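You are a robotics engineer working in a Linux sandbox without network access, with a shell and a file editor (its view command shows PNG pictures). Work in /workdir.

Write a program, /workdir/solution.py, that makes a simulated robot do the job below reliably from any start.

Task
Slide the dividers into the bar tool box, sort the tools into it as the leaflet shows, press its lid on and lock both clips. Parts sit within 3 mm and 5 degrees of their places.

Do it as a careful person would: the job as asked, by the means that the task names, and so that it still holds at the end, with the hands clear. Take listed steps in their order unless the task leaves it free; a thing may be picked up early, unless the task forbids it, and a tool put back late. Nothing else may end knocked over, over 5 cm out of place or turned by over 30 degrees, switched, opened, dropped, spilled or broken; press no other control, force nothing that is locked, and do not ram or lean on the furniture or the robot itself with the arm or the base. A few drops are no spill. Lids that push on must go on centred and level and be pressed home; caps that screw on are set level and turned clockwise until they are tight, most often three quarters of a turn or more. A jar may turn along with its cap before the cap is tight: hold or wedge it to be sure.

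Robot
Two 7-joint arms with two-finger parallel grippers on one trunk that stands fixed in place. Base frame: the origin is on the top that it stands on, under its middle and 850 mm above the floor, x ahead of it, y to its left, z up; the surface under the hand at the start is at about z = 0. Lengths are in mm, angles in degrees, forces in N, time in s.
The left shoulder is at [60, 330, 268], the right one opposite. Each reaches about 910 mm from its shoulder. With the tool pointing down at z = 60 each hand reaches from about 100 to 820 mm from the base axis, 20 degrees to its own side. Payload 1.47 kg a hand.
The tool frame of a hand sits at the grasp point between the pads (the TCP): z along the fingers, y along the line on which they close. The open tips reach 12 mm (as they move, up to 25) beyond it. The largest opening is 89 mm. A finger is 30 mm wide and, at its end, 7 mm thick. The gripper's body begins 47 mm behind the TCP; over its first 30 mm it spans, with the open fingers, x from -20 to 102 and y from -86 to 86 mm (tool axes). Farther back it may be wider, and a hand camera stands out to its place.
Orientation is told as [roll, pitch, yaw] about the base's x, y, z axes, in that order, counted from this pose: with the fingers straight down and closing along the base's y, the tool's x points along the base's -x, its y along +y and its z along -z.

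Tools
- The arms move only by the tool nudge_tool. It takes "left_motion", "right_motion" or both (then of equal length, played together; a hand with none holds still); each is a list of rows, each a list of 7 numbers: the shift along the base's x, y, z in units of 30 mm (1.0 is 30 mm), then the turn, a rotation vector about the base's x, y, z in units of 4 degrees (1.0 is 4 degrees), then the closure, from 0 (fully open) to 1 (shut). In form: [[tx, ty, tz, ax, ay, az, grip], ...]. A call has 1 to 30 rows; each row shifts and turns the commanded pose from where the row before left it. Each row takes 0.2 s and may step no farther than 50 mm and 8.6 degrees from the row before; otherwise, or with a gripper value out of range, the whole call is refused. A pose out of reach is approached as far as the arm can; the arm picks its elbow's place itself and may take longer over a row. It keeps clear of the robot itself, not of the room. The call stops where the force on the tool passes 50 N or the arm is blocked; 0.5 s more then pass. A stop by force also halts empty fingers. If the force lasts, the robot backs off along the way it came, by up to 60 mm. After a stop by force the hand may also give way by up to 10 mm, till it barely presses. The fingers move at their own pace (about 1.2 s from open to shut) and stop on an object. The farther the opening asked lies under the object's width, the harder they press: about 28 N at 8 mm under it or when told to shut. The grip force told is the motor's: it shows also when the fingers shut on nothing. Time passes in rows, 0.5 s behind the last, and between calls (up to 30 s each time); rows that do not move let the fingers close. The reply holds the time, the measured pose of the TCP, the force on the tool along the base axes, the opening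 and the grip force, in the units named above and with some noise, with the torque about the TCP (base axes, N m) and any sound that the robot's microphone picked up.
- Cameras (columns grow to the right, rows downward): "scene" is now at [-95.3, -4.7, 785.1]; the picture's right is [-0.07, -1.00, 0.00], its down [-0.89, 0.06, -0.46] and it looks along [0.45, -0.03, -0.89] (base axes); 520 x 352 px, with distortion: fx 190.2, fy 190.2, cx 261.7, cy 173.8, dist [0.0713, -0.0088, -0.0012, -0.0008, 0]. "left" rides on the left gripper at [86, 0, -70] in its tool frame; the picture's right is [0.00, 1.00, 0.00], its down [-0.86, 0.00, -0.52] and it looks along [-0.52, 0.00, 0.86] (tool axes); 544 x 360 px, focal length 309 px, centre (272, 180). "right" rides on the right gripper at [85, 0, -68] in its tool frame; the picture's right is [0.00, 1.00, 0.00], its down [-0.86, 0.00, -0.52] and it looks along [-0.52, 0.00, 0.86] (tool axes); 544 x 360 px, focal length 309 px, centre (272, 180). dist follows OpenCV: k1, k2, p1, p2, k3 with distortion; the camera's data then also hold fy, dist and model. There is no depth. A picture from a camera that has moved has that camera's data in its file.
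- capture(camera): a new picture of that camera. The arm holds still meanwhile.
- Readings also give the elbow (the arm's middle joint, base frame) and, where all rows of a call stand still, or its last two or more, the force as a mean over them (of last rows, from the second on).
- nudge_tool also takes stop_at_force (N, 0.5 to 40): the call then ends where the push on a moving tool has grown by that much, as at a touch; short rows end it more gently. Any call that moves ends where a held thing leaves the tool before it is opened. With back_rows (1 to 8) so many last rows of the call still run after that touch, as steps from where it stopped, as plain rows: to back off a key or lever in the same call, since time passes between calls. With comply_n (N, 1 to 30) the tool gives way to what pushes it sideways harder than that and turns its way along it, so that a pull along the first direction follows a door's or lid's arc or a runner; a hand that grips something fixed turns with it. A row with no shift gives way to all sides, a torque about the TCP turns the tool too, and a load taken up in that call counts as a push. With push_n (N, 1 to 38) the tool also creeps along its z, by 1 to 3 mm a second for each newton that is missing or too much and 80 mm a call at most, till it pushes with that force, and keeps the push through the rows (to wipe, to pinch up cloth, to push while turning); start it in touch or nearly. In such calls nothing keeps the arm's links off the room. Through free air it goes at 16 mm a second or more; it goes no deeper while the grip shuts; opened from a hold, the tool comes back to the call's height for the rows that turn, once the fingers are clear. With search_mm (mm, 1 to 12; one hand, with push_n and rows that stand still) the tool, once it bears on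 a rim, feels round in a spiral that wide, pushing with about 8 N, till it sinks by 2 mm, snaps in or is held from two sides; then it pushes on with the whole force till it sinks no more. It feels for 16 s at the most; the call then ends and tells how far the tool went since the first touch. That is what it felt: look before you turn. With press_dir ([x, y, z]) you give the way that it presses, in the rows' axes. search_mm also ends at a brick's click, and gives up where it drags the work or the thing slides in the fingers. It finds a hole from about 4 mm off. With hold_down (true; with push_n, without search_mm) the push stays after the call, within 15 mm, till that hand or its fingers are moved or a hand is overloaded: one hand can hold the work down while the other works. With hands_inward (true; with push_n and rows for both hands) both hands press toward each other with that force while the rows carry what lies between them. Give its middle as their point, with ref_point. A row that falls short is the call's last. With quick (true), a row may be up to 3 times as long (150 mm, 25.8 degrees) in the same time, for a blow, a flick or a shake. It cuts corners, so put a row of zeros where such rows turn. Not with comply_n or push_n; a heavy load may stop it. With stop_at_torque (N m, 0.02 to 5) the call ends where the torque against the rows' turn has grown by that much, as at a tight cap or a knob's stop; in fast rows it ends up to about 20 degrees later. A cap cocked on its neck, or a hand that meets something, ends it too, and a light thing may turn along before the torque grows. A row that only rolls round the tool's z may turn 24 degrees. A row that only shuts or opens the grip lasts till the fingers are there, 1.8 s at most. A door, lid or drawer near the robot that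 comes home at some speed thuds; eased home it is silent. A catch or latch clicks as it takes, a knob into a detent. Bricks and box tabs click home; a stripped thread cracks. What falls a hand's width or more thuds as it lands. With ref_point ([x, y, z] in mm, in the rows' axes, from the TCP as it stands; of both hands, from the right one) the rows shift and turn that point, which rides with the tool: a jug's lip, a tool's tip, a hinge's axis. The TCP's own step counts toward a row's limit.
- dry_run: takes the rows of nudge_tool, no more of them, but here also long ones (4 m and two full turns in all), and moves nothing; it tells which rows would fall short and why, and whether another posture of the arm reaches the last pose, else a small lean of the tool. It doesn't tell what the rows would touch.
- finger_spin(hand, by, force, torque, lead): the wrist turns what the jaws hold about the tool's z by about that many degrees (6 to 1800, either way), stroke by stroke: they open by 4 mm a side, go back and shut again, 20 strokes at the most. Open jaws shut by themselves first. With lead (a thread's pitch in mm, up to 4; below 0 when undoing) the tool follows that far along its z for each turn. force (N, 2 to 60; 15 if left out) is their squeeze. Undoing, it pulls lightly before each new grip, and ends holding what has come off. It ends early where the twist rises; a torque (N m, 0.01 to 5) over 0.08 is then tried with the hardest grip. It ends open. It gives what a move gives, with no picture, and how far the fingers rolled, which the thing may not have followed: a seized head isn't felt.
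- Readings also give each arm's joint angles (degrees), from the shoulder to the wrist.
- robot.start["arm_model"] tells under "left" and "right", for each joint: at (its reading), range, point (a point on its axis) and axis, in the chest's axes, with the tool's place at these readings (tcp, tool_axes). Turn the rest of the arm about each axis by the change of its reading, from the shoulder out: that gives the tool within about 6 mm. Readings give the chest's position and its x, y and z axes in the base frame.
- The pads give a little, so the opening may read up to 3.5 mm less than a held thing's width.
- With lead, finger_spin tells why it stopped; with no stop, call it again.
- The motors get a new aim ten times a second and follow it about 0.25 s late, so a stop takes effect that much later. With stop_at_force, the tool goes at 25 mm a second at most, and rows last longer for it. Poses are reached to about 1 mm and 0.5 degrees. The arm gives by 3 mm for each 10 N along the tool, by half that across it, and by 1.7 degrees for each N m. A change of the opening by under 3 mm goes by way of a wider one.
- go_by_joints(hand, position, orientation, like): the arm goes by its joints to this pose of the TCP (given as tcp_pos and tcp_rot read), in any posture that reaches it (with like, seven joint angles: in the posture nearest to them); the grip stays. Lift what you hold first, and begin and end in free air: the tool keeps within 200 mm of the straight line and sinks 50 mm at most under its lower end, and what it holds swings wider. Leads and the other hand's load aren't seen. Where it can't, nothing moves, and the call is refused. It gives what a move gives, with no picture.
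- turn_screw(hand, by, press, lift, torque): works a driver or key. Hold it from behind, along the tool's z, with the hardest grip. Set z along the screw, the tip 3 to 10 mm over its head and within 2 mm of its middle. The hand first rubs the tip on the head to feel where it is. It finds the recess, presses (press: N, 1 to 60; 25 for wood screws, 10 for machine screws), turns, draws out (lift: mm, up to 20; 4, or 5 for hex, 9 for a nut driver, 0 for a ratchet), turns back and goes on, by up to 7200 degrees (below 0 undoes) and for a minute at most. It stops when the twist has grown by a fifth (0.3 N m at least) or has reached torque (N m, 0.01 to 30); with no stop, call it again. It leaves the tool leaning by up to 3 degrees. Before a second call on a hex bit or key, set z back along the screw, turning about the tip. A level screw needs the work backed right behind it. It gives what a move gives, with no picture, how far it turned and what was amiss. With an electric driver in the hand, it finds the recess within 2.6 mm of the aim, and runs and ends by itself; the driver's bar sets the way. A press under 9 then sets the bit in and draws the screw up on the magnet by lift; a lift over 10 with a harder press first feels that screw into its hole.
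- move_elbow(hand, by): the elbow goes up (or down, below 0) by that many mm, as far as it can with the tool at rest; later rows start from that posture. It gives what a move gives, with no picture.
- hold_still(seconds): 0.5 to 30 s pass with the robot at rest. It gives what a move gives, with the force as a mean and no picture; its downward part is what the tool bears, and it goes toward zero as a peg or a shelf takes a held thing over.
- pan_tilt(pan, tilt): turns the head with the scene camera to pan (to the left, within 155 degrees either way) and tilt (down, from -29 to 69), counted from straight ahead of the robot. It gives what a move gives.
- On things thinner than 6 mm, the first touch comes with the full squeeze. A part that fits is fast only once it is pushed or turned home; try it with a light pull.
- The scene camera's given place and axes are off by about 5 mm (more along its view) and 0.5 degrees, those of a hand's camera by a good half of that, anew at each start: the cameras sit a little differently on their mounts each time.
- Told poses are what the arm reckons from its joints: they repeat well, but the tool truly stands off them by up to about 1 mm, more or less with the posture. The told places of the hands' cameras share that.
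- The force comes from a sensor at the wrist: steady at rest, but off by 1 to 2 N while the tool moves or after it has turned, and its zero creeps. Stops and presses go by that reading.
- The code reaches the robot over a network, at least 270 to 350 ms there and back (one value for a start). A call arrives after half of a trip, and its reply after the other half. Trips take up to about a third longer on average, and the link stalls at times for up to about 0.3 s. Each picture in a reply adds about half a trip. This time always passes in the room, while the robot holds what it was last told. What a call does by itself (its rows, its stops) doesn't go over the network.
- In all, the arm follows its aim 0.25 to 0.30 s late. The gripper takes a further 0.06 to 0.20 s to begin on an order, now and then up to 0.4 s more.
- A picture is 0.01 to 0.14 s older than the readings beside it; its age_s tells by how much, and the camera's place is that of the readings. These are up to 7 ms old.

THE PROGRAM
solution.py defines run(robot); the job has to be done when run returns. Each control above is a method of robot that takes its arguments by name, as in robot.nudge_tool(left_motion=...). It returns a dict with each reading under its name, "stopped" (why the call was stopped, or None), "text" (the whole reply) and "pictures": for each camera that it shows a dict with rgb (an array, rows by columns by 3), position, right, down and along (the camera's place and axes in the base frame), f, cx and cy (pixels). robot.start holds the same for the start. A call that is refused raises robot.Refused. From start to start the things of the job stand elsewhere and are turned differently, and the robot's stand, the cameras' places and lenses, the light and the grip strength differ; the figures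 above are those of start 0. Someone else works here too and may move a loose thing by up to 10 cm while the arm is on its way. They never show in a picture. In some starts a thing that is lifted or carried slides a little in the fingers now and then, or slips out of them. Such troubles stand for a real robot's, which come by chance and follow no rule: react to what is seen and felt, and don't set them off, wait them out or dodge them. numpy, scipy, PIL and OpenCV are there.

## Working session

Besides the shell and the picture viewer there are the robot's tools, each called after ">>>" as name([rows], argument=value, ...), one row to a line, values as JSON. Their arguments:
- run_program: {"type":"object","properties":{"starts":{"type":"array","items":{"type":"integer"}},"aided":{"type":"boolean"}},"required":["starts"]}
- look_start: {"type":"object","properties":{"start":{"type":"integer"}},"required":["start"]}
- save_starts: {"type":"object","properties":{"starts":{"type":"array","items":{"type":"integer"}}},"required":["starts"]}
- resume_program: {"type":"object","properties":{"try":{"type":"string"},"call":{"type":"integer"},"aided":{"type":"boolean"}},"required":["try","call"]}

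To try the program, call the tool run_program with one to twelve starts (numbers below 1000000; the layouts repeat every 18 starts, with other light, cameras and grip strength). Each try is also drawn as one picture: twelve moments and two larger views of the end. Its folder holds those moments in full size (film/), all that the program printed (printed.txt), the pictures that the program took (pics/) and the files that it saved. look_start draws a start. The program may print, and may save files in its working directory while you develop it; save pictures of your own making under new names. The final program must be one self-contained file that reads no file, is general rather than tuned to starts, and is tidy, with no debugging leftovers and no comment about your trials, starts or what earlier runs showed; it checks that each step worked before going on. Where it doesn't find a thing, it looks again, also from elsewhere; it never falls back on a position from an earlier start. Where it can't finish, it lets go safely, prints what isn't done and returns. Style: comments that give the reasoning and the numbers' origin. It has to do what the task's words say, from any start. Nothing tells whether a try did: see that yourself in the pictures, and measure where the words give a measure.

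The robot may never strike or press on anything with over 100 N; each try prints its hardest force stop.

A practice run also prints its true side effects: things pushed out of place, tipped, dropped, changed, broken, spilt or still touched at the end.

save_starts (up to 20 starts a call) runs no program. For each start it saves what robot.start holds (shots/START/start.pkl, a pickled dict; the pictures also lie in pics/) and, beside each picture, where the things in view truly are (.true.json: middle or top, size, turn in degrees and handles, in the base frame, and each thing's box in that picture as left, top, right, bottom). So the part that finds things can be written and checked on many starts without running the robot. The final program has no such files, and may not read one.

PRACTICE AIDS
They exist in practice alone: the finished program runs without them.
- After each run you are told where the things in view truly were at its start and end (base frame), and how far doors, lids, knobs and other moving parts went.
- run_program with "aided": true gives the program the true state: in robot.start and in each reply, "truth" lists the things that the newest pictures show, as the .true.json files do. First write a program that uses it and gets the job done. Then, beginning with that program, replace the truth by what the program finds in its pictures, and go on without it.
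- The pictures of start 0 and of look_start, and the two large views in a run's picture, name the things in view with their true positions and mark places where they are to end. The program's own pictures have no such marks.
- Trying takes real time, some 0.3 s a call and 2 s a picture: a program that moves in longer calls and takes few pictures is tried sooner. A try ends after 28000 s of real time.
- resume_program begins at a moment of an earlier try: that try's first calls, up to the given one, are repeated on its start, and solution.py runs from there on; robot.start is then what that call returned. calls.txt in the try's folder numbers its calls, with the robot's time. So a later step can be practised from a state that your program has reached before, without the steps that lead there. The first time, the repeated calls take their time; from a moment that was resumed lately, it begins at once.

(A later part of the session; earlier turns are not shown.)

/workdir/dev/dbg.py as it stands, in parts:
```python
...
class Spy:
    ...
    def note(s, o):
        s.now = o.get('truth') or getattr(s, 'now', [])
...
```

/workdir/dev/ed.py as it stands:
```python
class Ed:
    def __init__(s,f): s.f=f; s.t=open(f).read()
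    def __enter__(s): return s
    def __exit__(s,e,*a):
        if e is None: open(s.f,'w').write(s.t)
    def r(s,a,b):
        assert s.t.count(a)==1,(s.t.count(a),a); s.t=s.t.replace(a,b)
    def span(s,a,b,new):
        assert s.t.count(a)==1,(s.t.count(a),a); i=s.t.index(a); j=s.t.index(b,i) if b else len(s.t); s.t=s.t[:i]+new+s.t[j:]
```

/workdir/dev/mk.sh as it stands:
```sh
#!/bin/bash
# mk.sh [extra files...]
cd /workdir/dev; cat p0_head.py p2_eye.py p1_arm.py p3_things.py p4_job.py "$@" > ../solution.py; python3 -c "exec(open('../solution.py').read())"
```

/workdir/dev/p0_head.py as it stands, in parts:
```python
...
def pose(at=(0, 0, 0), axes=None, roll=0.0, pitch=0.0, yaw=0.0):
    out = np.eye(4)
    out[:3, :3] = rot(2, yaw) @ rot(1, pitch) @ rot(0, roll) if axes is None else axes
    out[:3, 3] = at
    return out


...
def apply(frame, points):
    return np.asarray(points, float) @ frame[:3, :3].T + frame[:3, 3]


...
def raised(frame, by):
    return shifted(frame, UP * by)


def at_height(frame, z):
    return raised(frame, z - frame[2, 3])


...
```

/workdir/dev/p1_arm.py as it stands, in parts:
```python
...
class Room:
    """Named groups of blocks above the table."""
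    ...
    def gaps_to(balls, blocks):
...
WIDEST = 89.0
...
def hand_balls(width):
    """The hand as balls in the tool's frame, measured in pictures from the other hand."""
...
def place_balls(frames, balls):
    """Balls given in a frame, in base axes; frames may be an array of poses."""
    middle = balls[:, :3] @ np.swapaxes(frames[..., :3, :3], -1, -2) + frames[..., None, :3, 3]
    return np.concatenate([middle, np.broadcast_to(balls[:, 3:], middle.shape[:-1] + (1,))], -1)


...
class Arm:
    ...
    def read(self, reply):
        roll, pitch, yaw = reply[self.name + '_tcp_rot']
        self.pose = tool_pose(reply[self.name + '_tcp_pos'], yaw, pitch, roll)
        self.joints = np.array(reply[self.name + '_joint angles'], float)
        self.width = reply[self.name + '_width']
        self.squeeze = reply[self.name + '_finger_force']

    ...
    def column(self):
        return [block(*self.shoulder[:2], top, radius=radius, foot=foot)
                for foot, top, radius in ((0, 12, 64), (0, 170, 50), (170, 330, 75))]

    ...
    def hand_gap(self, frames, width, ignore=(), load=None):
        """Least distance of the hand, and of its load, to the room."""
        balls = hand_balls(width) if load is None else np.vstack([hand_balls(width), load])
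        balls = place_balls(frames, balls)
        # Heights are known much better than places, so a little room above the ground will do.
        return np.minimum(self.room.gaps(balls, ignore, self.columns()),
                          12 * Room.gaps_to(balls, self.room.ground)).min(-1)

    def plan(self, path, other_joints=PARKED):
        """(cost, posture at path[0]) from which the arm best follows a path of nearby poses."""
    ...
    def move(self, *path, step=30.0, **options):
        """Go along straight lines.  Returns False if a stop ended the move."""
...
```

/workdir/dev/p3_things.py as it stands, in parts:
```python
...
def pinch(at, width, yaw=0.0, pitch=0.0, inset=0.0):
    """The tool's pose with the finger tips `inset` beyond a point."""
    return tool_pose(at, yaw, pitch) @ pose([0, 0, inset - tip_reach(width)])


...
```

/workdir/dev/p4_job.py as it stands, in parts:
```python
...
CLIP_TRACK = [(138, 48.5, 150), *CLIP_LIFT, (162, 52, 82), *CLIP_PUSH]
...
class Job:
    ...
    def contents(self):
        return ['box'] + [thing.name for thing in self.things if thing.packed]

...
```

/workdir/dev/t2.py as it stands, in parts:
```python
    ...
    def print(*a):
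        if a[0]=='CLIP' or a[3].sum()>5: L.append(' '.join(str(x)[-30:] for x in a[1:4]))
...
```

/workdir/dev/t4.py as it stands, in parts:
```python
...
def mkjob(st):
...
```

```bash
cd /workdir/dev; cat > t6.py <<'E'
import sys
exec(open('t4.py').read().split("if __name__")[0])
for st,e in ((1,180),(7,0),(14,0),(16,180),(3,0),(10,0),(8,0)):
    job=mkjob(st)
    for th in job.things: job.note(th,job.box.pose@th.place); th.packed=True
    end=job.box.pose@pose(yaw=e); print('==',st,apply(end,[153,0,0]))
    for arm, side, pitch, roll, flip in itertools.product(job.arms,(1,-1),(0,),(0,12,25,-12,-25),(0,180)):
        corner = (pose(roll=-side * roll) @ pose(pitch=pitch) @ pinch([15, side * 13.5, -22], 0, flip))
        path = np.array([end @ pose([x, side * y, z]) @ corner for x, y, z in CLIP_TRACK])
        g=arm.hand_gap(path, 0, job.contents()); g2=arm.hand_gap(path[:-2], 0, ['box']).min()
        if g.min()>-12:
            hands = place_balls(path, hand_balls(WIDEST)); tc = Room.gaps_to(hands, arm.other.column()).min()
            print(arm.name[0],side,roll,flip,'gap',g[[0,1,5,6,7,-1]].round(),round(g2),'col',round(tc),[round(float(arm.plan(path[[i]])[0]),1) for i in (0,1,-1)])
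E
python3 t6.py | cut -c1-200
```

```text
== 1 [ 90.4 -88.3   0. ]
l 1 0 0 gap [52. 54. 53. 50. 15. 41.] 10 col 20 [inf, inf, 3.3]
l 1 0 180 gap [52. 54. 53. 50. 15. 35.] 11 col 20 [inf, inf, 3.2]
l 1 12 0 gap [23. 21. 21. 17. 26. 48.] 5 col 8 [inf, inf, 4.6]
l 1 12 180 gap [23. 21. 21. 17. 26. 48.] 11 col 8 [inf, inf, 4.6]
l 1 -12 0 gap [63. 60. 64. 64.  3. 32.] 3 col 32 [inf, inf, 3.1]
l 1 -12 180 gap [63. 60. 64. 64.  3. 19.] 3 col 32 [inf, inf, 3.2]
l 1 -25 0 gap [66. 40. 53. 37. -9. 22.] -9 col 51 [inf, 6.3, 3.2]
l 1 -25 180 gap [66. 40. 53. 37. -9.  2.] -9 col 51 [inf, 6.2, 3.5]
l -1 0 0 gap [ 22.   4.   4. -12.  15.  41.] -12 col 81 [1.7, 3.3, 3.3]
l -1 -12 0 gap [ 25.   6.   4. -10.  30.  49.] -10 col 70 [1.8, 2.0, 5.0]
l -1 -25 0 gap [ 28.   8.   4. -10.  38.  37.] -10 col 37 [1.6, 0.9, inf]
l -1 -25 180 gap [ 10.   7.   4. -10.  38.  37.] -10 col 37 [1.6, 0.8, inf]
r 1 0 0 gap [52. 54. 53. 50. 15. 41.] 10 col 256 [4.0, 9.9, 2.5]
r 1 0 180 gap [52. 54. 53. 50. 15. 35.] 11 col 256 [4.3, 6.8, 2.8]
r 1 12 0 gap [23. 21. 21. 17. 26. 48.] 5 col 270 [18.2, inf, 7.7]
r 1 12 180 gap [23. 21. 21. 17. 26. 48.] 11 col 270 [14.5, inf, 5.9]
r 1 -12 0 gap [63. 60. 64. 64.  3. 32.] 3 col 245 [1.1, 4.0, 0.9]
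r 1 -12 180 gap [63. 60. 64. 64.  3. 19.] 3 col 245 [1.2, 4.4, 0.9]
r 1 -25 0 gap [66. 40. 53. 37. -9. 22.] -9 col 211 [0.3, 1.5, 2.2]
r 1 -25 180 gap [66. 40. 53. 37. -9.  2.] -9 col 211 [0.4, 1.5, 2.2]
r -1 0 0 gap [ 22.   4.   4. -12.  15.  41.] -12 col 191 [0.3, 1.7, 2.5]
r -1 -12 0 gap [ 25.   6.   4. -10.  30.  49.] -10 col 206 [1.2, 3.6, 7.8]
r -1 -25 0 gap [ 28.   8.   4. -10.  38.  37.] -10 col 225 [5.9, 4.6, 10.7]
r -1 -25 180 gap [ 10.   7.   4. -10.  38.  37.] -10 col 225 [4.9, 7.3, 9.1]
== 7 [ 106.  -115.3    0. ]
l 1 0 0 gap [32. 32. 31. 23. 40. 60.] 10 col 3 [inf, inf, 6.5]
l 1 0 180 gap [32. 32. 31. 23. 40. 60.] 11 col 3 [inf, inf, 6.5]
l 1 12 0 gap [ 3.  0. -1. -9. 51. 59.] -9 col -9 [inf, inf, inf]
l 1 12 180 gap [ 3.  0. -1. -9. 51. 59.] -9 col -9 [inf, inf, inf]
l 1 -12 0 gap [42. 55. 47. 40. 29. 50.] 11 col 6 [inf, inf, 4.8]
l 1 -12 180 gap [42. 55. 47. 40. 29. 50.] 11 col 6 [inf, inf, 4.8]
l 1 -25 0 gap [55. 67. 57. 50. 21. 39.] 7 col 25 [inf, inf, 3.2]
l 1 -25 180 gap [55. 67. 57. 50. 21. 36.] 7 col 25 [inf, inf, 3.0]
l -1 0 0 gap [38. 16. 21.  2. 40. 60.] 2 col 56 [1.3, 1.6, 6.5]
l -1 0 180 gap [16. 10.  9.  1. 40. 60.] 1 col 56 [1.4, 1.6, 6.5]
l -1 12 0 gap [39.  9. 18. -3. 29. 47.] -3 col 70 [1.1, 1.8, 4.7]
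l -1 25 0 gap [41. -2. 17. -3. 17. 36.] -3 col 87 [0.9, 1.5, 2.7]
l -1 -12 0 gap [38. 20. 26. 11. 54. 58.] 11 col 47 [1.3, 0.8, inf]
l -1 -12 180 gap [29. 20. 24. 11. 54. 58.] 11 col 47 [1.4, 0.8, inf]
l -1 -25 0 gap [40. 28. 25. 12. 11. 15.] 7 col 11 [3.9, 2.8, inf]
l -1 -25 180 gap [40. 28. 25. 12. 11. 15.] 7 col 11 [3.9, 2.8, inf]
r 1 0 0 gap [32. 32. 31. 23. 40. 60.] 10 col 284 [5.8, 12.5, 3.3]
r 1 0 180 gap [32. 32. 31. 23. 40. 60.] 11 col 284 [6.2, 9.0, 4.0]
r 1 12 0 gap [ 3.  0. -1. -9. 51. 59.] -9 col 299 [inf, inf, 13.5]
r 1 12 180 gap [ 3.  0. -1. -9. 51. 59.] -9 col 299 [inf, inf, 7.0]
r 1 -12 0 gap [42. 55. 47. 40. 29. 50.] 11 col 273 [1.6, 6.4, 0.9]
r 1 -12 180 gap [42. 55. 47. 40. 29. 50.] 11 col 273 [2.3, 6.7, 1.0]
r 1 -25 0 gap [55. 67. 57. 50. 21. 39.] 7 col 240 [0.4, 2.9, 0.6]
r 1 -25 180 gap [55. 67. 57. 50. 21. 36.] 7 col 240 [0.5, 2.9, 0.7]
r -1 0 0 gap [38. 16. 21.  2. 40. 60.] 2 col 219 [0.4, 2.0, 3.3]
r -1 0 180 gap [16. 10.  9.  1. 40. 60.] 1 col 219 [0.5, 2.1, 4.0]
r -1 12 0 gap [39.  9. 18. -3. 29. 47.] -3 col 211 [0.3, 0.6, 1.1]
r -1 25 0 gap [41. -2. 17. -3. 17. 36.] -3 col 177 [0.9, 1.5, 0.5]
r -1 -12 0 gap [38. 20. 26. 11. 54. 58.] 11 col 234 [2.1, 5.5, 14.1]
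r -1 -12 180 gap [29. 20. 24. 11. 54. 58.] 11 col 234 [2.5, 5.4, 7.1]
r -1 -25 0 gap [40. 28. 25. 12. 11. 15.] 7 col 253 [8.4, 7.5, inf]
r -1 -25 180 gap [40. 28. 25. 12. 11. 15.] 7 col 253 [5.2, 7.9, inf]
== 14 [  50.2 -134.     0. ]
l 1 0 0 gap [ 4.  6.  6.  5. 48. 65.] 4 col -28 [inf, inf, inf]
l 1 0 180 gap [ 4.  6.  6.  5. 48. 65.] 4 col -28 [inf, inf, inf]
l 1 -12 0 gap [15. 31. 22. 22. 32. 45.] 11 col -12 [inf, inf, inf]
l 1 -12 180 gap [15. 31. 22. 22. 32. 45.] 11 col -12 [inf, inf, inf]
l 1 -25 0 gap [29. 52. 33. 34. -8.  8.] -8 col 7 [inf, inf, inf]
l 1 -25 180 gap [29. 52. 33. 34. -8.  8.] -8 col 7 [inf, inf, inf]
l -1 0 0 gap [22. -8. 13. -2. 48. 65.] -8 col 34 [inf, 4.8, inf]
l -1 0 180 gap [22. -8. 13. -2. 48. 65.] -8 col 34 [inf, 4.6, inf]
l -1 -12 0 gap [34.  3. 21.  8. 36. 35.] 3 col 25 [4.4, 2.8, inf]
l -1 -12 180 gap [34.  3. 21.  8. 36. 35.] 3 col 25 [4.4, 2.6, inf]
l -1 -25 0 gap [ 45.  18.  19.  10.  -7. -10.] -8 col -10 [inf, inf, inf]
l -1 -25 180 gap [ 45.  18.  19.  10.  -7. -10.] -8 col -10 [inf, inf, inf]
r 1 0 0 gap [ 4.  6.  6.  5. 48. 65.] 4 col 303 [inf, inf, 5.7]
r 1 0 180 gap [ 4.  6.  6.  5. 48. 65.] 4 col 303 [inf, inf, 6.0]
r 1 -12 0 gap [15. 31. 22. 22. 32. 45.] 11 col 291 [2.5, 9.6, 3.0]
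r 1 -12 180 gap [15. 31. 22. 22. 32. 45.] 11 col 291 [2.8, 9.4, 3.1]
r 1 -25 0 gap [29. 52. 33. 34. -8.  8.] -8 col 259 [1.2, 4.5, inf]
r 1 -25 180 gap [29. 52. 33. 34. -8.  8.] -8 col 259 [1.3, 4.7, inf]
r -1 0 0 gap [22. -8. 13. -2. 48. 65.] -8 col 241 [2.4, 5.0, 5.7]
r -1 0 180 gap [22. -8. 13. -2. 48. 65.] -8 col 241 [2.5, 5.1, 6.0]
r -1 -12 0 gap [34.  3. 21.  8. 36. 35.] 3 col 256 [3.2, 7.9, 11.8]
r -1 -12 180 gap [34.  3. 21.  8. 36. 35.] 3 col 256 [3.5, 5.0, 10.4]
r -1 -25 0 gap [ 45.  18.  19.  10.  -7. -10.] -8 col 275 [7.9, 10.6, inf]
r -1 -25 180 gap [ 45.  18.  19.  10.  -7. -10.] -8 col 275 [6.6, 10.2, inf]
== 16 [ 79.8 -88.    0. ]
l 1 0 0 gap [54. 55. 54. 47. 17. 38.] 10 col 23 [inf, inf, 3.5]
l 1 0 180 gap [54. 55. 54. 47. 17. 38.] 11 col 23 [inf, inf, 3.4]
l 1 12 0 gap [25. 23. 22. 14. 29. 48.] 5 col 14 [inf, inf, 4.7]
l 1 12 180 gap [25. 23. 22. 14. 29. 48.] 11 col 14 [inf, inf, 4.6]
l 1 -12 0 gap [64. 58. 63. 63.  6. 28.] 6 col 29 [inf, inf, 3.9]
l 1 -12 180 gap [64. 58. 63. 63.  6. 28.] 6 col 29 [inf, inf, 3.9]
l 1 -25 0 gap [53. 37. 41. 29. -6. 16.] -6 col 48 [inf, 7.6, 3.5]
l 1 -25 180 gap [53. 37. 41. 29. -6. 16.] -6 col 48 [inf, 7.3, 3.6]
l -1 -25 0 gap [ 26. -11.  -9. -12.  34.  38.] -12 col 34 [1.8, 1.1, inf]
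l -1 -25 180 gap [ 21. -11.  -9. -12.  34.  38.] -12 col 34 [1.7, 1.0, inf]
r 1 0 0 gap [54. 55. 54. 47. 17. 38.] 10 col 257 [3.9, 11.8, 2.7]
r 1 0 180 gap [54. 55. 54. 47. 17. 38.] 11 col 257 [4.3, 6.8, 2.9]
r 1 12 0 gap [25. 23. 22. 14. 29. 48.] 5 col 272 [13.2, inf, 8.3]
r 1 12 180 gap [25. 23. 22. 14. 29. 48.] 11 col 272 [12.1, inf, 6.3]
r 1 -12 0 gap [64. 58. 63. 63.  6. 28.] 6 col 245 [1.1, 4.0, 2.4]
r 1 -12 180 gap [64. 58. 63. 63.  6. 28.] 6 col 245 [1.3, 4.5, 2.5]
r 1 -25 0 gap [53. 37. 41. 29. -6. 16.] -6 col 213 [1.3, 2.8, 4.5]
r 1 -25 180 gap [53. 37. 41. 29. -6. 16.] -6 col 213 [1.4, 2.9, 5.6]
r -1 -25 0 gap [ 26. -11.  -9. -12.  34.  38.] -12 col 229 [5.6, 4.7, 12.1]
r -1 -25 180 gap [ 21. -11.  -9. -12.  34.  38.] -12 col 229 [5.2, 7.5, 8.9]
== 3 [ 156.4 -185.7    0. ]
l 1 0 0 gap [  7.   9.   5. -11.  35.  46.] -11 col -11 [inf, inf, inf]
l 1 -12 0 gap [22. 25. 20.  3. 51. 59.] 3 col 0 [inf, inf, inf]
l 1 -12 180 gap [-3. 22. -1. -3. 51. 57.] -3 col -3 [inf, inf, inf]
l 1 -25 0 gap [35. 42. 33. 15. 62. 70.] 7 col 0 [inf, inf, inf]
l 1 -25 180 gap [13. 38. 15. 12. 62. 70.] 7 col 0 [inf, inf, inf]
l -1 0 0 gap [100.  82.  85.  67.  35.  46.] 10 col 22 [1.8, 0.3, inf]
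l -1 0 180 gap [100.  81.  85.  67.  35.  42.] 11 col 22 [1.9, 0.3, inf]
l -1 12 0 gap [106.  70.  77.  59.  52.  60.] 5 col 28 [0.3, 0.3, inf]
l -1 12 180 gap [92. 67. 77. 59. 52. 57.] 11 col 28 [0.4, 0.3, inf]
l -1 25 0 gap [94. 55. 66. 47. 65. 68.] -3 col 39 [0.3, 0.5, inf]
l -1 25 180 gap [77. 51. 63. 47. 65. 68.] 7 col 39 [0.4, 0.6, inf]
l -1 -12 0 gap [72. 70. 68. 61.  6. 19.] 6 col 6 [3.7, 3.3, inf]
l -1 -12 180 gap [72. 70. 68. 61.  6. 19.] 6 col 6 [3.7, 3.2, inf]
r 1 0 0 gap [  7.   9.   5. -11.  35.  46.] -11 col 361 [inf, inf, 12.4]
r 1 -12 0 gap [22. 25. 20.  3. 51. 59.] 3 col 350 [5.2, 11.5, 3.3]
r 1 -12 180 gap [-3. 22. -1. -3. 51. 57.] -3 col 350 [6.4, 11.2, 5.9]
r 1 -25 0 gap [35. 42. 33. 15. 62. 70.] 7 col 317 [1.9, 7.4, 1.0]
r 1 -25 180 gap [13. 38. 15. 12. 62. 70.] 7 col 317 [2.8, 5.7, 1.1]
r -1 0 0 gap [100.  82.  85.  67.  35.  46.] 10 col 296 [1.7, 6.1, 12.4]
r -1 0 180 gap [100.  81.  85.  67.  35.  42.] 11 col 296 [2.2, 7.6, 12.1]
r -1 12 0 gap [106.  70.  77.  59.  52.  60.] 5 col 287 [0.3, 2.6, 3.6]
r -1 12 180 gap [92. 67. 77. 59. 52. 57.] 11 col 287 [0.5, 2.9, 6.1]
r -1 25 0 gap [94. 55. 66. 47. 65. 68.] -3 col 254 [0.2, 0.2, 1.8]
r -1 25 180 gap [77. 51. 63. 47. 65. 68.] 7 col 254 [0.3, 0.3, 2.0]
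r -1 -12 0 gap [72. 70. 68. 61.  6. 19.] 6 col 311 [4.9, 6.2, 13.5]
r -1 -12 180 gap [72. 70. 68. 61.  6. 19.] 6 col 311 [6.6, 5.3, 13.2]
== 10 [ 138.3 -173.4    0. ]
l 1 -12 0 gap [ 3. 14.  6. -3. 58. 56.] -3 col -19 [inf, inf, inf]
l 1 -12 180 gap [ 3. 14.  6. -3. 58. 56.] -3 col -19 [inf, inf, inf]
l 1 -25 0 gap [14. 34. 20. 12. 69. 69.] 7 col -18 [inf, inf, inf]
l 1 -25 180 gap [14. 34. 20. 12. 69. 69.] 7 col -18 [inf, inf, inf]
l -1 0 0 gap [104.  76.  86.  65.  42.  46.] 10 col 13 [2.3, 0.2, inf]
l -1 0 180 gap [78. 53. 67. 53. 42. 46.] 11 col 13 [2.4, 0.3, inf]
l -1 12 0 gap [106.  60.  77.  57.  59.  56.] 5 col 25 [0.3, 0.2, inf]
l -1 12 180 gap [68. 37. 52. 41. 59. 56.] 11 col 25 [0.5, 0.3, inf]
l -1 25 0 gap [100.  46.  62.  47.  71.  67.] -3 col 41 [0.4, 0.9, inf]
l -1 25 180 gap [57. 21. 36. 29. 71. 67.] 7 col 41 [0.7, 1.0, inf]
l -1 -12 0 gap [77. 75. 74. 72.  9. 14.] 9 col 9 [4.6, 2.3, inf]
l -1 -12 180 gap [77. 65. 74. 66.  9. 14.] 9 col 9 [4.7, 2.4, inf]
r 1 -12 0 gap [ 3. 14.  6. -3. 58. 56.] -3 col 334 [4.4, inf, 2.5]
r 1 -12 180 gap [ 3. 14.  6. -3. 58. 56.] -3 col 334 [5.3, 11.7, 3.0]
r 1 -25 0 gap [14. 34. 20. 12. 69. 69.] 7 col 301 [1.5, 4.6, 0.5]
r 1 -25 180 gap [14. 34. 20. 12. 69. 69.] 7 col 301 [1.7, 5.0, 0.6]
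r -1 0 0 gap [104.  76.  86.  65.  42.  46.] 10 col 284 [1.4, 6.2, 9.0]
r -1 0 180 gap [78. 53. 67. 53. 42. 46.] 11 col 284 [1.6, 4.8, 11.8]
r -1 12 0 gap [106.  60.  77.  57.  59.  56.] 5 col 275 [0.2, 1.2, 2.7]
r -1 12 180 gap [68. 37. 52. 41. 59. 56.] 11 col 275 [0.3, 1.3, 3.4]
r -1 25 0 gap [100.  46.  62.  47.  71.  67.] -3 col 242 [0.2, 0.2, 0.7]
r -1 25 180 gap [57. 21. 36. 29. 71. 67.] 7 col 242 [0.2, 0.2, 0.8]
r -1 -12 0 gap [77. 75. 74. 72.  9. 14.] 9 col 297 [5.0, 9.9, inf]
r -1 -12 180 gap [77. 65. 74. 66.  9. 14.] 9 col 297 [5.4, 5.1, inf]
== 8 [119.2  26.6   0. ]
l -1 0 0 gap [90. 49. 51. 44.  5. 28.] 5 col 211 [0.4, 2.6, 0.3]
l -1 0 180 gap [90. 49. 51. 44.  5. 28.] 5 col 211 [0.7, 3.8, 0.6]
l -1 12 0 gap [85. 57. 61. 55. 11. 25.] 5 col 224 [1.4, 4.5, 1.3]
l -1 12 180 gap [85. 57. 61. 55. 11. 25.] 11 col 224 [2.2, 4.4, 2.3]
l -1 25 0 gap [81. 67. 72. 68. 17. 22.] -3 col 239 [2.6, 3.8, 3.6]
l -1 25 180 gap [81. 67. 72. 68. 17. 22.] 7 col 239 [2.9, 3.6, 4.1]
l -1 -12 0 gap [86. 37. 43. 34.  0. 28.] 0 col 201 [0.1, 0.6, 1.9]
l -1 -12 180 gap [86. 37. 43. 34.  0. 28.] 0 col 201 [0.4, 0.8, 2.1]
l -1 -25 0 gap [64. 23. 35. 25. -9. 18.] -9 col 169 [0.7, 1.5, 5.3]
l -1 -25 180 gap [64. 23. 35. 25. -9. 12.] -9 col 169 [0.9, 1.7, 5.3]
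r -1 0 0 gap [90. 49. 51. 44.  5. 28.] 5 col 124 [0.3, 0.4, 1.1]
r -1 0 180 gap [90. 49. 51. 44.  5. 28.] 5 col 91 [0.2, 0.2, 0.8]
r -1 12 0 gap [85. 57. 61. 55. 11. 25.] 5 col 105 [0.3, 0.3, 1.1]
r -1 12 180 gap [85. 57. 61. 55. 11. 25.] 11 col 80 [0.2, 0.2, 1.0]
r -1 25 0 gap [81. 67. 72. 68. 17. 22.] -3 col 87 [0.3, 0.3, 0.3]
r -1 25 180 gap [81. 67. 72. 68. 17. 22.] 7 col 70 [0.2, 0.2, 0.2]
r -1 -12 0 gap [86. 37. 43. 34.  0. 28.] 0 col 129 [0.3, 0.5, 1.5]
r -1 -12 180 gap [86. 37. 43. 34.  0. 28.] 0 col 104 [0.2, 0.2, 1.3]
r -1 -25 0 gap [64. 23. 35. 25. -9. 18.] -9 col 136 [0.6, 9.2, 3.5]
r -1 -25 180 gap [64. 23. 35. 25. -9. 12.] -9 col 119 [0.4, 1.9, 3.3]
```

```bash
cd /workdir/dev; python3 - <<'E'
from ed import Ed
with Ed('p4_job.py') as e:
    e.r("[(134 + 28 * np.cos(turn), -13.5, 80", "[(133 + 28 * np.cos(turn), 17, 80")
    e.r("(162, 52, 82)", "(161, 46, 82)")
    e.r("(0, 15), (0, 25), (0, 180)", "(0, 15), (0, 12, 25, -12), (0, 180)")
    e.r("(roll + pitch + max(30 - gap, 0)) / 10", "(max(roll / 2, -2 * roll) + pitch + max(30 - gap, 0)) / 10")
E
python3 t4.py 2>&1 | sed 's/\] -\?[0-9]* .* | clip \(.*\) | clip/] \1 | clip/' | cut -c1-250
```

```text
0 2.4 2.7 [333. -66.] -90 clip r0.4+[0 0] r0.5+[0 0] | clip l0.3-[0 0] l0.5+[0 0]
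1 1.6 1.8 [243. -99.] r0.4-[0 0] l1.9+[0 0] | clip r10.6+[  0 -12] r11.7+[  0 -12]
2 1.6 2.1 [ 310. -167.] -84 clip r0.7+[0 0] r0.9+[ 0 12] | clip l0.9+[0 0] l1.2-[0 0]
3 2.4 2.0 [ 309. -175.] r2.3-[  0 -25] r6.4-[  0 -12] | clip l2.5+[0 0] l2.9+[0 0]
4 2.2 3.6 [317. -15.] l0.4-[0 0] l0.5-[0 0] | clip r0.4+[0 0] r0.5+[0 0]
5 3.0 2.7 [ 358. -161.] r0.4+[0 0] r0.7+[0 0] | clip l0.4-[0 0] l0.5+[0 0]
6 2.8 2.2 [356. -80.] -15 clip r1.1-[0 0] l2.3-[0 0] | clip l0.3-[0 0] r2.1-[0 0]
7 3.0 2.2 [ 259. -118.] l8.2-[0 0] l8.4-[0 0] | clip r0.9-[0 0] l2.4+[0 0]
8 2.5 2.5 [246. -59.] r5.9-[  0 -12] r6.1-[  0 -12] | clip r0.8+[0 0] r0.9+[0 0]
9 2.3 2.1 [379. -60.] l0.9+[0 0] l1.5+[ 0 12] | clip r0.6-[0 0] l1.0-[0 0]
10 4.1 1.8 [ 289. -200.] r3.1-[  0 -25] r5.1-[  0 -12] | clip r3.2+[0 0] l3.5+[ 0 12]
11 3.2 2.5 [217. -91.] r2.4+[ 0 25] r5.8+[15 24] | clip l1.7-[0 0] l2.6-[  0 -12]
12 2.5 2.7 [ 394. -154.] r0.5+[0 0] r1.0+[0 0] | clip l0.2+[0 0] l0.3-[0 0]
13 2.4 3.4 [318. -60.] r0.6+[0 0] r0.7+[0 0] | clip l0.3-[0 0] l0.6-[0 0]
14 3.1 1.8 [ 203. -126.] r23.7+[ 15 -12] r23.8+[  0 -12] | clip l1.3+[0 0] r1.4-[0 0]
15 2.2 3.8 [333. -34.] r0.5+[0 0] r0.6+[0 0] | clip l0.4-[0 0] l0.6-[0 0]
16 2.0 1.9 [232. -72.] r0.8-[0 0] l1.6-[0 0] | clip r11.0+[  0 -12] r12.3+[  0 -12]
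17 2.3 2.2 [ 346. -156.] r0.5+[0 0] r0.7+[0 0] | clip l0.5+[0 0] l0.5-[0 0]
```

```bash
cd /workdir/dev; cat fake.py; timeout 500 python3 fake.py 1 14 16 7 2>&1 | uniq | head -30 | cut -c1-250; bash mk.sh dbg.py
```

```text
# kinematic fake robot with perfect vision: python3 fake.py [jitter seed] starts...
from t4 import *
import t4, traceback
class Fake:
    class Refused(Exception): pass
    def __init__(s, start):
        s.start = start; s.q = {h: np.array(start[h + '_joint angles']) for h in ('left', 'right')}; s.w = dict(left=89., right=89.); s.held = dict(left=0, right=0); s.f = dict(left=0, right=0); s.n = 0; s.ref = 0; s.minroom = 99
    def reply(s, text=''):
        s.n += 1; o = dict(text=text, stopped=None)
        for h, a in s.A.items():
            T = a.links(s.q[h])[1]
            o.update({h + '_tcp_pos': T[:3, 3], h + '_tcp_rot': Rotation.from_matrix(T[:3, :3] @ FINGERS_DOWN).as_euler('xyz', degrees=True), h + '_joint angles': s.q[h], h + '_width': s.w[h], h + '_finger_force': s.f[h]})
        return o
    def bad(s, a, Q):
        balls, tools = a.links(Q); hand = place_balls(tools, hand_balls(s.w[a.name])); o = a.other.body()
        return (Room.gaps_to(hand, s.job.room.groups['mast']).min() < 22 or Room.gaps_to(hand, a.other.column()).min() < 60 or ball_gap(np.concatenate([balls, hand], 1), o).min() < 15 or ball_gap(hand, balls[:, :3]).min() < 40)
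    def go_by_joints(s, hand, position, orientation, like):
        if s.bad(s.A[hand], np.linspace(s.q[hand], like, 25)): s.ref += 1; raise s.Refused()
        s.q[hand] = np.array(like); return s.reply()
    def nudge_tool(s, left_motion=None, right_motion=None, **k):
        h = 'left' if left_motion else 'right'; a = s.A[h]; T = a.links(s.q[h])[1]; rows = left_motion or right_motion
        assert len(rows) <= 30, len(rows)
        for i, r in enumerate(rows):
            T = pose(T[:3, 3] + np.array(r[:3]) * 30, turn_of(np.array(r[3:6]) * 4) @ T[:3, :3])
            if i % 4 == 0 or i == len(rows) - 1:
                o = a.postures(T)
                if not len(o) or length(o - s.q[h]).min() > 80:
                    if VERB: print('  short', h, s.q[h].round(), o[length(o - s.q[h]).argmin()].round() if len(o) else None, T[:3, 3].round(), np.sum(rows, 0)[:3] * 30, [f.name for f in traceback.extract_stack()[-6:-2]])
                    return s.reply('out of reach')
                s.q[h] = o[length(o - s.q[h]).argmin()]
        w = (1 - r[6]) * 89
        if w > s.held[h] and s.f[h]: s.held[h] = 0
        s.f[h] = 20 * (w < s.held[h]); s.w[h] = max(w, s.held[h])
        return s.reply('heard: snap click')
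def trial(st, seed=None):
    job = mkjob(st); rb = job.robot = Fake(job.robot.start); rb.job = job; rb.A = {a.name: a for a in job.arms}; L = []
    for a in job.arms: a.robot = rb
    if seed is not None:
        rng = np.random.default_rng(seed * 100 + st)
        for th in job.things[4:]:
            P = th.pose
            for _ in range(20):
                d = rng.uniform(40, 100) * np.exp(1j * rng.uniform(0, 7)); th.pose = shifted(P, [d.real, d.imag, 0])
                if job.room.gaps(place_balls(th.pose, th.balls()), [th.name], job.arms[0].columns()).min() > 8 and th.pose[0, 3] > 0: break
                th.pose = P
            job.note(th, th.pose)
    Arm.view = lambda a: None
    Job.spot = lambda *a, **k: True; Job.still_there = lambda *a: True; Job.box_has_moved = lambda *a: False; Job.clip_is_shut = lambda j, n, arm: j.see_box(arm); t4.polish = lambda p, f, *a: (1, f)
    t4.detect = lambda p, f, *a, **k: [(1, f)]
    def pick(job, th, route):
        rb.held[route.arm.name] = route.grasp.width
        if not route.into_box: L.append('relay ' + th.name)
        try: return PICK(job, th, route)
        except Trouble: rb.held[route.arm.name] = 0; raise
    def hunt(job, th): raise Trouble('hunt')
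    Job.pick = pick; Job.hunt = hunt; t4.print = lambda *a: L.append(' '.join(map(str, a)))
    t0 = time.time()
    for a in job.arms: a.park()
    L.append(f'views {len(job.survey())}')
    for th in job.things + list(job.open_clips):
        try: job.lock(th) if isinstance(th, str) else job.pack(th)
        except Trouble as e:
            L.append('!!!' + str(e) + ('' if isinstance(th, str) or th.pose is None else str(th.pose[:2, 3].round())))
            if not isinstance(th, str): job.note(th, job.box.pose @ th.place); th.packed = True
            for a in job.arms: a.load = None
    if job.open_clips: L.append('!!!' + str(job.open_clips))
    print(st, f'{time.time() - t0:.0f}s calls', rb.n, 'ref', rb.ref, ' | '.join(f'{k} x{n}' if n > 1 else k for k, n in collections.Counter(L).items()), flush=True)
PICK = Job.pick; import os; VERB = os.environ.get('V')
if __name__ == '__main__':
    a = sys.argv[1:]; seed = None
    if a and a[0] == 'jitter': seed = int(a[1]); a = a[2:]
    for st in map(int, a) if a else range(18): trial(st, seed)
1 9s calls 280 ref 0 views 10
14 15s calls 304 ref 0 views 10
16 11s calls 290 ref 0 views 10 | left clip: the right arm finds no clear way to [ 231. -533.  409.] | !!!the right arm finds no clear way to [ 231. -533.  409.] | !!!{'left clip': 180}
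7 13s calls 295 ref 0 views 10
```

```bash
cd /workdir/dev; python3 - <<'E'
from ed import Ed
with Ed('p4_job.py') as e:
    e.r("arm.move(at_height(arm.aim, 150), step=15)", "arm.move(raised(arm.aim, 25), above, step=15)")
    e.r("CLIP_TRACK = [(138, 48.5, 150)", "CLIP_TRACK = [(141, 48.5, 150)")
E
timeout 500 python3 fake.py 1 14 16 7 2>&1 | uniq | head -30 | cut -c1-250; bash mk.sh dbg.py
```

```text
1 9s calls 280 ref 0 views 10
14 15s calls 304 ref 0 views 10
16 11s calls 293 ref 0 views 10
7 14s calls 295 ref 0 views 10
```

>>> run_program(starts=[1,14,16,7], aided=true)

```text
start 1: the program ran to its end; ended at 1126 s after 545 calls; force stops 0; side effects: none; picture: runs/032_start1/film.png
truly, at the start (base frame, mm): bar tool box middle [243.0, -99.0, 43.0], turned -4.0 degrees; long divider middle [345.0, 371.0, 34.0], turned 0.0 degrees; cross divider middle [420.0, 331.0, 34.0], turned 0.0 degrees; cross divider middle [270.0, 331.0, 34.0], turned 0.0 degrees; short divider middle [250.0, 291.0, 34.0], turned 0.0 degrees; sticker roll middle [116.0, 70.0, 20.0], turned 76.0 degrees; spare charger middle [267.0, 152.0, 35.0], turned -72.0 degrees; cased whisk middle [278.0, 489.0, 53.0], turned 59.0 degrees; straw bundle middle [433.0, -101.0, 9.0], turned -93.0 degrees; straw bundle middle [368.0, -292.0, 15.0], turned -4.0 degrees; small measuring cup middle [99.0, 206.0, 24.0], turned -113.0 degrees; small measuring cup middle [386.0, 55.0, 24.0], turned -8.0 degrees; small measuring cup middle [424.0, 237.0, 30.0], turned -102.0 degrees; tool box lid middle [365.0, -412.0, 24.0], turned -4.0 degrees; right lid clip middle [381.0, -108.0, 58.0], turned to 149.6 degrees (shut 0.0, open 150.0); tool box leaflet middle [624.0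, 7.0, 133.0], turned -93.0 degrees
truly, at the end (base frame, mm): bar tool box middle [245.0, -107.0, 43.0], turned -7.0 degrees; long divider middle [249.0, -65.0, 32.0], turned -7.0 degrees; cross divider middle [201.0, -126.0, 32.0], turned -97.0 degrees; cross divider middle [281.0, -137.0, 32.0], turned -97.0 degrees; short divider middle [161.0, -121.0, 32.0], turned -7.0 degrees; sticker roll middle [156.0, -155.0, 24.0], turned 90.0 degrees; spare charger middle [166.0, -88.0, 33.0], turned 173.0 degrees; cased whisk middle [314.0, -141.0, 31.0], turned -8.0 degrees; straw bundle middle [256.0, -48.0, 13.0], turned 172.0 degrees; straw bundle middle [253.0, -27.0, 13.0], turned -7.0 degrees; small measuring cup middle [242.0, -132.0, 28.0], turned -54.0 degrees; small measuring cup middle [241.0, -132.0, 56.0], turned -106.0 degrees; small measuring cup middle [242.0, -131.0, 42.0], turned -91.0 degrees; tool box lid middle [245.0, -107.0, 97.0], turned -7.0 degrees; water pitcher lid middle [616.0, 488.0, 288.0], turned -111.0 degrees
truly, parts that move: right lid clip turns from 0 (shut) to 150 (open) degrees: 149.6 at the start, -0 to 150 on the way, -0 at the end; left lid clip turns from 0 (shut) to 150 (open) degrees: 149.6 at the start, -0 to 150 on the way, -0 at the end; middle bench drawer slides from 0 (shut) to 340 (open) mm: 0 at the start, 0 to 0 on the way, 0 at the end

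start 14: the program ran to its end; ended at 1199 s after 661 calls; force stops 0; side effects: none; picture: runs/032_start14/film.png
truly, at the start (base frame, mm): bar tool box middle [203.0, -126.0, 43.0], turned -177.0 degrees; long divider middle [295.0, 321.0, 34.0], turned 0.0 degrees; cross divider middle [370.0, 281.0, 34.0], turned 0.0 degrees; cross divider middle [220.0, 281.0, 34.0], turned 0.0 degrees; short divider middle [200.0, 241.0, 34.0], turned 0.0 degrees; sticker roll middle [193.0, 158.0, 26.0], turned 34.0 degrees; spare charger middle [392.0, -69.0, 29.0], turned -75.0 degrees; cased whisk middle [28.0, 203.0, 53.0], turned 99.0 degrees; straw bundle middle [293.0, -274.0, 15.0], turned -2.0 degrees; straw bundle middle [278.0, -311.0, 15.0], turned -2.0 degrees; small measuring cup middle [235.0, 390.0, 24.0], turned -37.0 degrees; small measuring cup middle [182.0, 25.0, 24.0], turned -92.0 degrees; small measuring cup middle [427.0, 215.0, 30.0], turned 139.0 degrees; tool box lid middle [279.0, -431.0, 24.0], turned -2.0 degrees; left lid clip middle [341.0, -118.0, 58.0], turned to 149.6 degrees (shut 0.0, open 150.0); tool box leaflet middle [596.0, -122.0, 133.0], turned -90.0 degrees
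truly, at the end (base frame, mm): bar tool box middle [213.0, -129.0, 43.0], turned -179.0 degrees; long divider middle [215.0, -170.0, 32.0], turned 2.0 degrees; cross divider middle [253.0, -103.0, 32.0], turned -88.0 degrees; cross divider middle [172.0, -105.0, 32.0], turned 92.0 degrees; short divider middle [294.0, -102.0, 32.0], turned -178.0 degrees; sticker roll middle [292.0, -67.0, 24.0], turned -55.0 degrees; spare charger middle [294.0, -136.0, 33.0], turned 1.0 degrees; cased whisk middle [133.0, -105.0, 31.0], turned -178.0 degrees; straw bundle middle [212.0, -189.0, 13.0], turned 1.0 degrees; straw bundle middle [213.0, -209.0, 13.0], turned -179.0 degrees; small measuring cup middle [212.0, -105.0, 56.0], turned -89.0 degrees; small measuring cup middle [212.0, -105.0, 42.0], turned 0.0 degrees; small measuring cup middle [212.0, -106.0, 28.0], turned 158.0 degrees; tool box lid middle [213.0, -129.0, 97.0], turned 1.0 degrees; water pitcher lid middle [566.0, 438.0, 288.0], turned -111.0 degrees; right tool tray middle [280.0, -395.0, 5.0], turned -92.0 degrees
truly, parts that move: left lid clip turns from 0 (shut) to 150 (open) degrees: 149.6 at the start, -0 to 150 on the way, -0 at the end; right lid clip turns from 0 (shut) to 150 (open) degrees: 149.6 at the start, 149.6 to 150 on the way, 150 at the end; middle bench drawer slides from 0 (shut) to 340 (open) mm: 0 at the start, 0 to 0 on the way, 0 at the end; left bench drawer slides from 0 (shut) to 340 (open) mm: 0 at the start, 0 to 0 on the way, 0 at the end

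start 16: the program ran to its end; ended at 979 s after 488 calls; force stops 0; side effects: none; picture: runs/032_start16/film.png
truly, at the start (base frame, mm): bar tool box middle [232.0, -72.0, 43.0], turned 6.0 degrees; long divider middle [345.0, 371.0, 34.0], turned 0.0 degrees; cross divider middle [420.0, 331.0, 34.0], turned 0.0 degrees; cross divider middle [270.0, 331.0, 34.0], turned 0.0 degrees; short divider middle [250.0, 291.0, 34.0], turned 0.0 degrees; sticker roll middle [290.0, 246.0, 26.0], turned -91.0 degrees; spare charger middle [376.0, 201.0, 35.0], turned 84.0 degrees; cased whisk middle [424.0, 267.0, 59.0], turned 2.0 degrees; straw bundle middle [353.0, -253.0, 15.0], turned 0.0 degrees; straw bundle middle [339.0, -291.0, 15.0], turned 0.0 degrees; small measuring cup middle [325.0, 485.0, 24.0], turned 142.0 degrees; small measuring cup middle [460.0, 166.0, 30.0], turned 140.0 degrees; small measuring cup middle [58.0, 88.0, 24.0], turned -112.0 degrees; tool box lid middle [345.0, -411.0, 24.0], turned 0.0 degrees; right lid clip middle [370.0, -58.0, 58.0], turned to 149.6 degrees (shut 0.0, open 150.0); water pitcher lid middle [616.0, 488.0, 288.0], turned -111.0 degrees
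truly, at the end (base frame, mm): bar tool box middle [232.0, -80.0, 43.0], turned 4.0 degrees; long divider middle [228.0, -38.0, 32.0], turned 4.0 degrees; cross divider middle [193.0, -108.0, 32.0], turned -85.0 degrees; cross divider middle [274.0, -101.0, 32.0], turned -85.0 degrees; short divider middle [153.0, -111.0, 32.0], turned 4.0 degrees; sticker roll middle [157.0, -144.0, 24.0], turned 73.0 degrees; spare charger middle [151.0, -78.0, 33.0], turned -175.0 degrees; cased whisk middle [314.0, -99.0, 31.0], turned 4.0 degrees; straw bundle middle [226.0, -21.0, 13.0], turned 4.0 degrees; straw bundle middle [223.0, -1.0, 13.0], turned 4.0 degrees; small measuring cup middle [234.0, -104.0, 56.0], turned 109.0 degrees; small measuring cup middle [235.0, -105.0, 28.0], turned -175.0 degrees; small measuring cup middle [234.0, -105.0, 42.0], turned -144.0 degrees; tool box lid middle [232.0, -80.0, 97.0], turned 4.0 degrees; water pitcher lid middle [616.0, 488.0, 288.0], turned -111.0 degrees
truly, parts that move: right lid clip turns from 0 (shut) to 150 (open) degrees: 149.6 at the start, -0 to 150 on the way, -0 at the end; left lid clip turns from 0 (shut) to 150 (open) degrees: 149.6 at the start, -0 to 150 on the way, -0 at the end; middle bench drawer slides from 0 (shut) to 340 (open) mm: 0 at the start, 0 to 0 on the way, 0 at the end

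start 7: the program ran to its end; ended at 951 s after 457 calls; force stops 0; side effects: none; picture: runs/032_start7/film.png
truly, at the start (base frame, mm): bar tool box middle [259.0, -118.0, 43.0], turned 179.0 degrees; long divider middle [345.0, 371.0, 34.0], turned 0.0 degrees; cross divider middle [420.0, 331.0, 34.0], turned 0.0 degrees; cross divider middle [270.0, 331.0, 34.0], turned 0.0 degrees; short divider middle [250.0, 291.0, 34.0], turned 0.0 degrees; sticker roll middle [352.0, 467.0, 20.0], turned -120.0 degrees; spare charger middle [541.0, 241.0, 29.0], turned 157.0 degrees; cased whisk middle [388.0, 184.0, 59.0], turned 93.0 degrees; straw bundle middle [358.0, -257.0, 15.0], turned 1.0 degrees; straw bundle middle [345.0, -295.0, 15.0], turned 1.0 degrees; small measuring cup middle [98.0, 150.0, 24.0], turned 124.0 degrees; small measuring cup middle [288.0, 50.0, 24.0], turned 112.0 degrees; small measuring cup middle [485.0, -78.0, 24.0], turned 94.0 degrees; tool box lid middle [353.0, -415.0, 24.0], turned 1.0 degrees; left lid clip middle [398.0, -120.0, 58.0], turned to 149.6 degrees (shut 0.0, open 150.0); left tool tray middle [345.0, 255.0, 10.0], turned -90.0 degrees
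truly, at the end (base frame, mm): bar tool box middle [260.0, -118.0, 43.0], turned 179.0 degrees; long divider middle [260.0, -159.0, 32.0], turned -1.0 degrees; cross divider middle [301.0, -93.0, 32.0], turned -91.0 degrees; cross divider middle [220.0, -93.0, 32.0], turned -91.0 degrees; short divider middle [341.0, -94.0, 32.0], turned 179.0 degrees; sticker roll middle [343.0, -62.0, 24.0], turned -8.0 degrees; spare charger middle [341.0, -128.0, 33.0], turned 179.0 degrees; cased whisk middle [181.0, -91.0, 31.0], turned 179.0 degrees; straw bundle middle [263.0, -178.0, 13.0], turned 179.0 degrees; straw bundle middle [257.0, -197.0, 13.0], turned -1.0 degrees; small measuring cup middle [260.0, -92.0, 42.0], turned 178.0 degrees; small measuring cup middle [259.0, -92.0, 56.0], turned 20.0 degrees; small measuring cup middle [260.0, -93.0, 28.0], turned -123.0 degrees; tool box lid middle [260.0, -118.0, 97.0], turned -1.0 degrees; water pitcher lid middle [616.0, 488.0, 288.0], turned -111.0 degrees
truly, parts that move: left lid clip turns from 0 (shut) to 150 (open) degrees: 149.6 at the start, -0 to 150 on the way, -0 at the end; right lid clip turns from 0 (shut) to 150 (open) degrees: 149.6 at the start, -0 to 150 on the way, -0 at the end; middle bench drawer slides from 0 (shut) to 340 (open) mm: 0 at the start, 0 to 0 on the way, 0 at the end
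```

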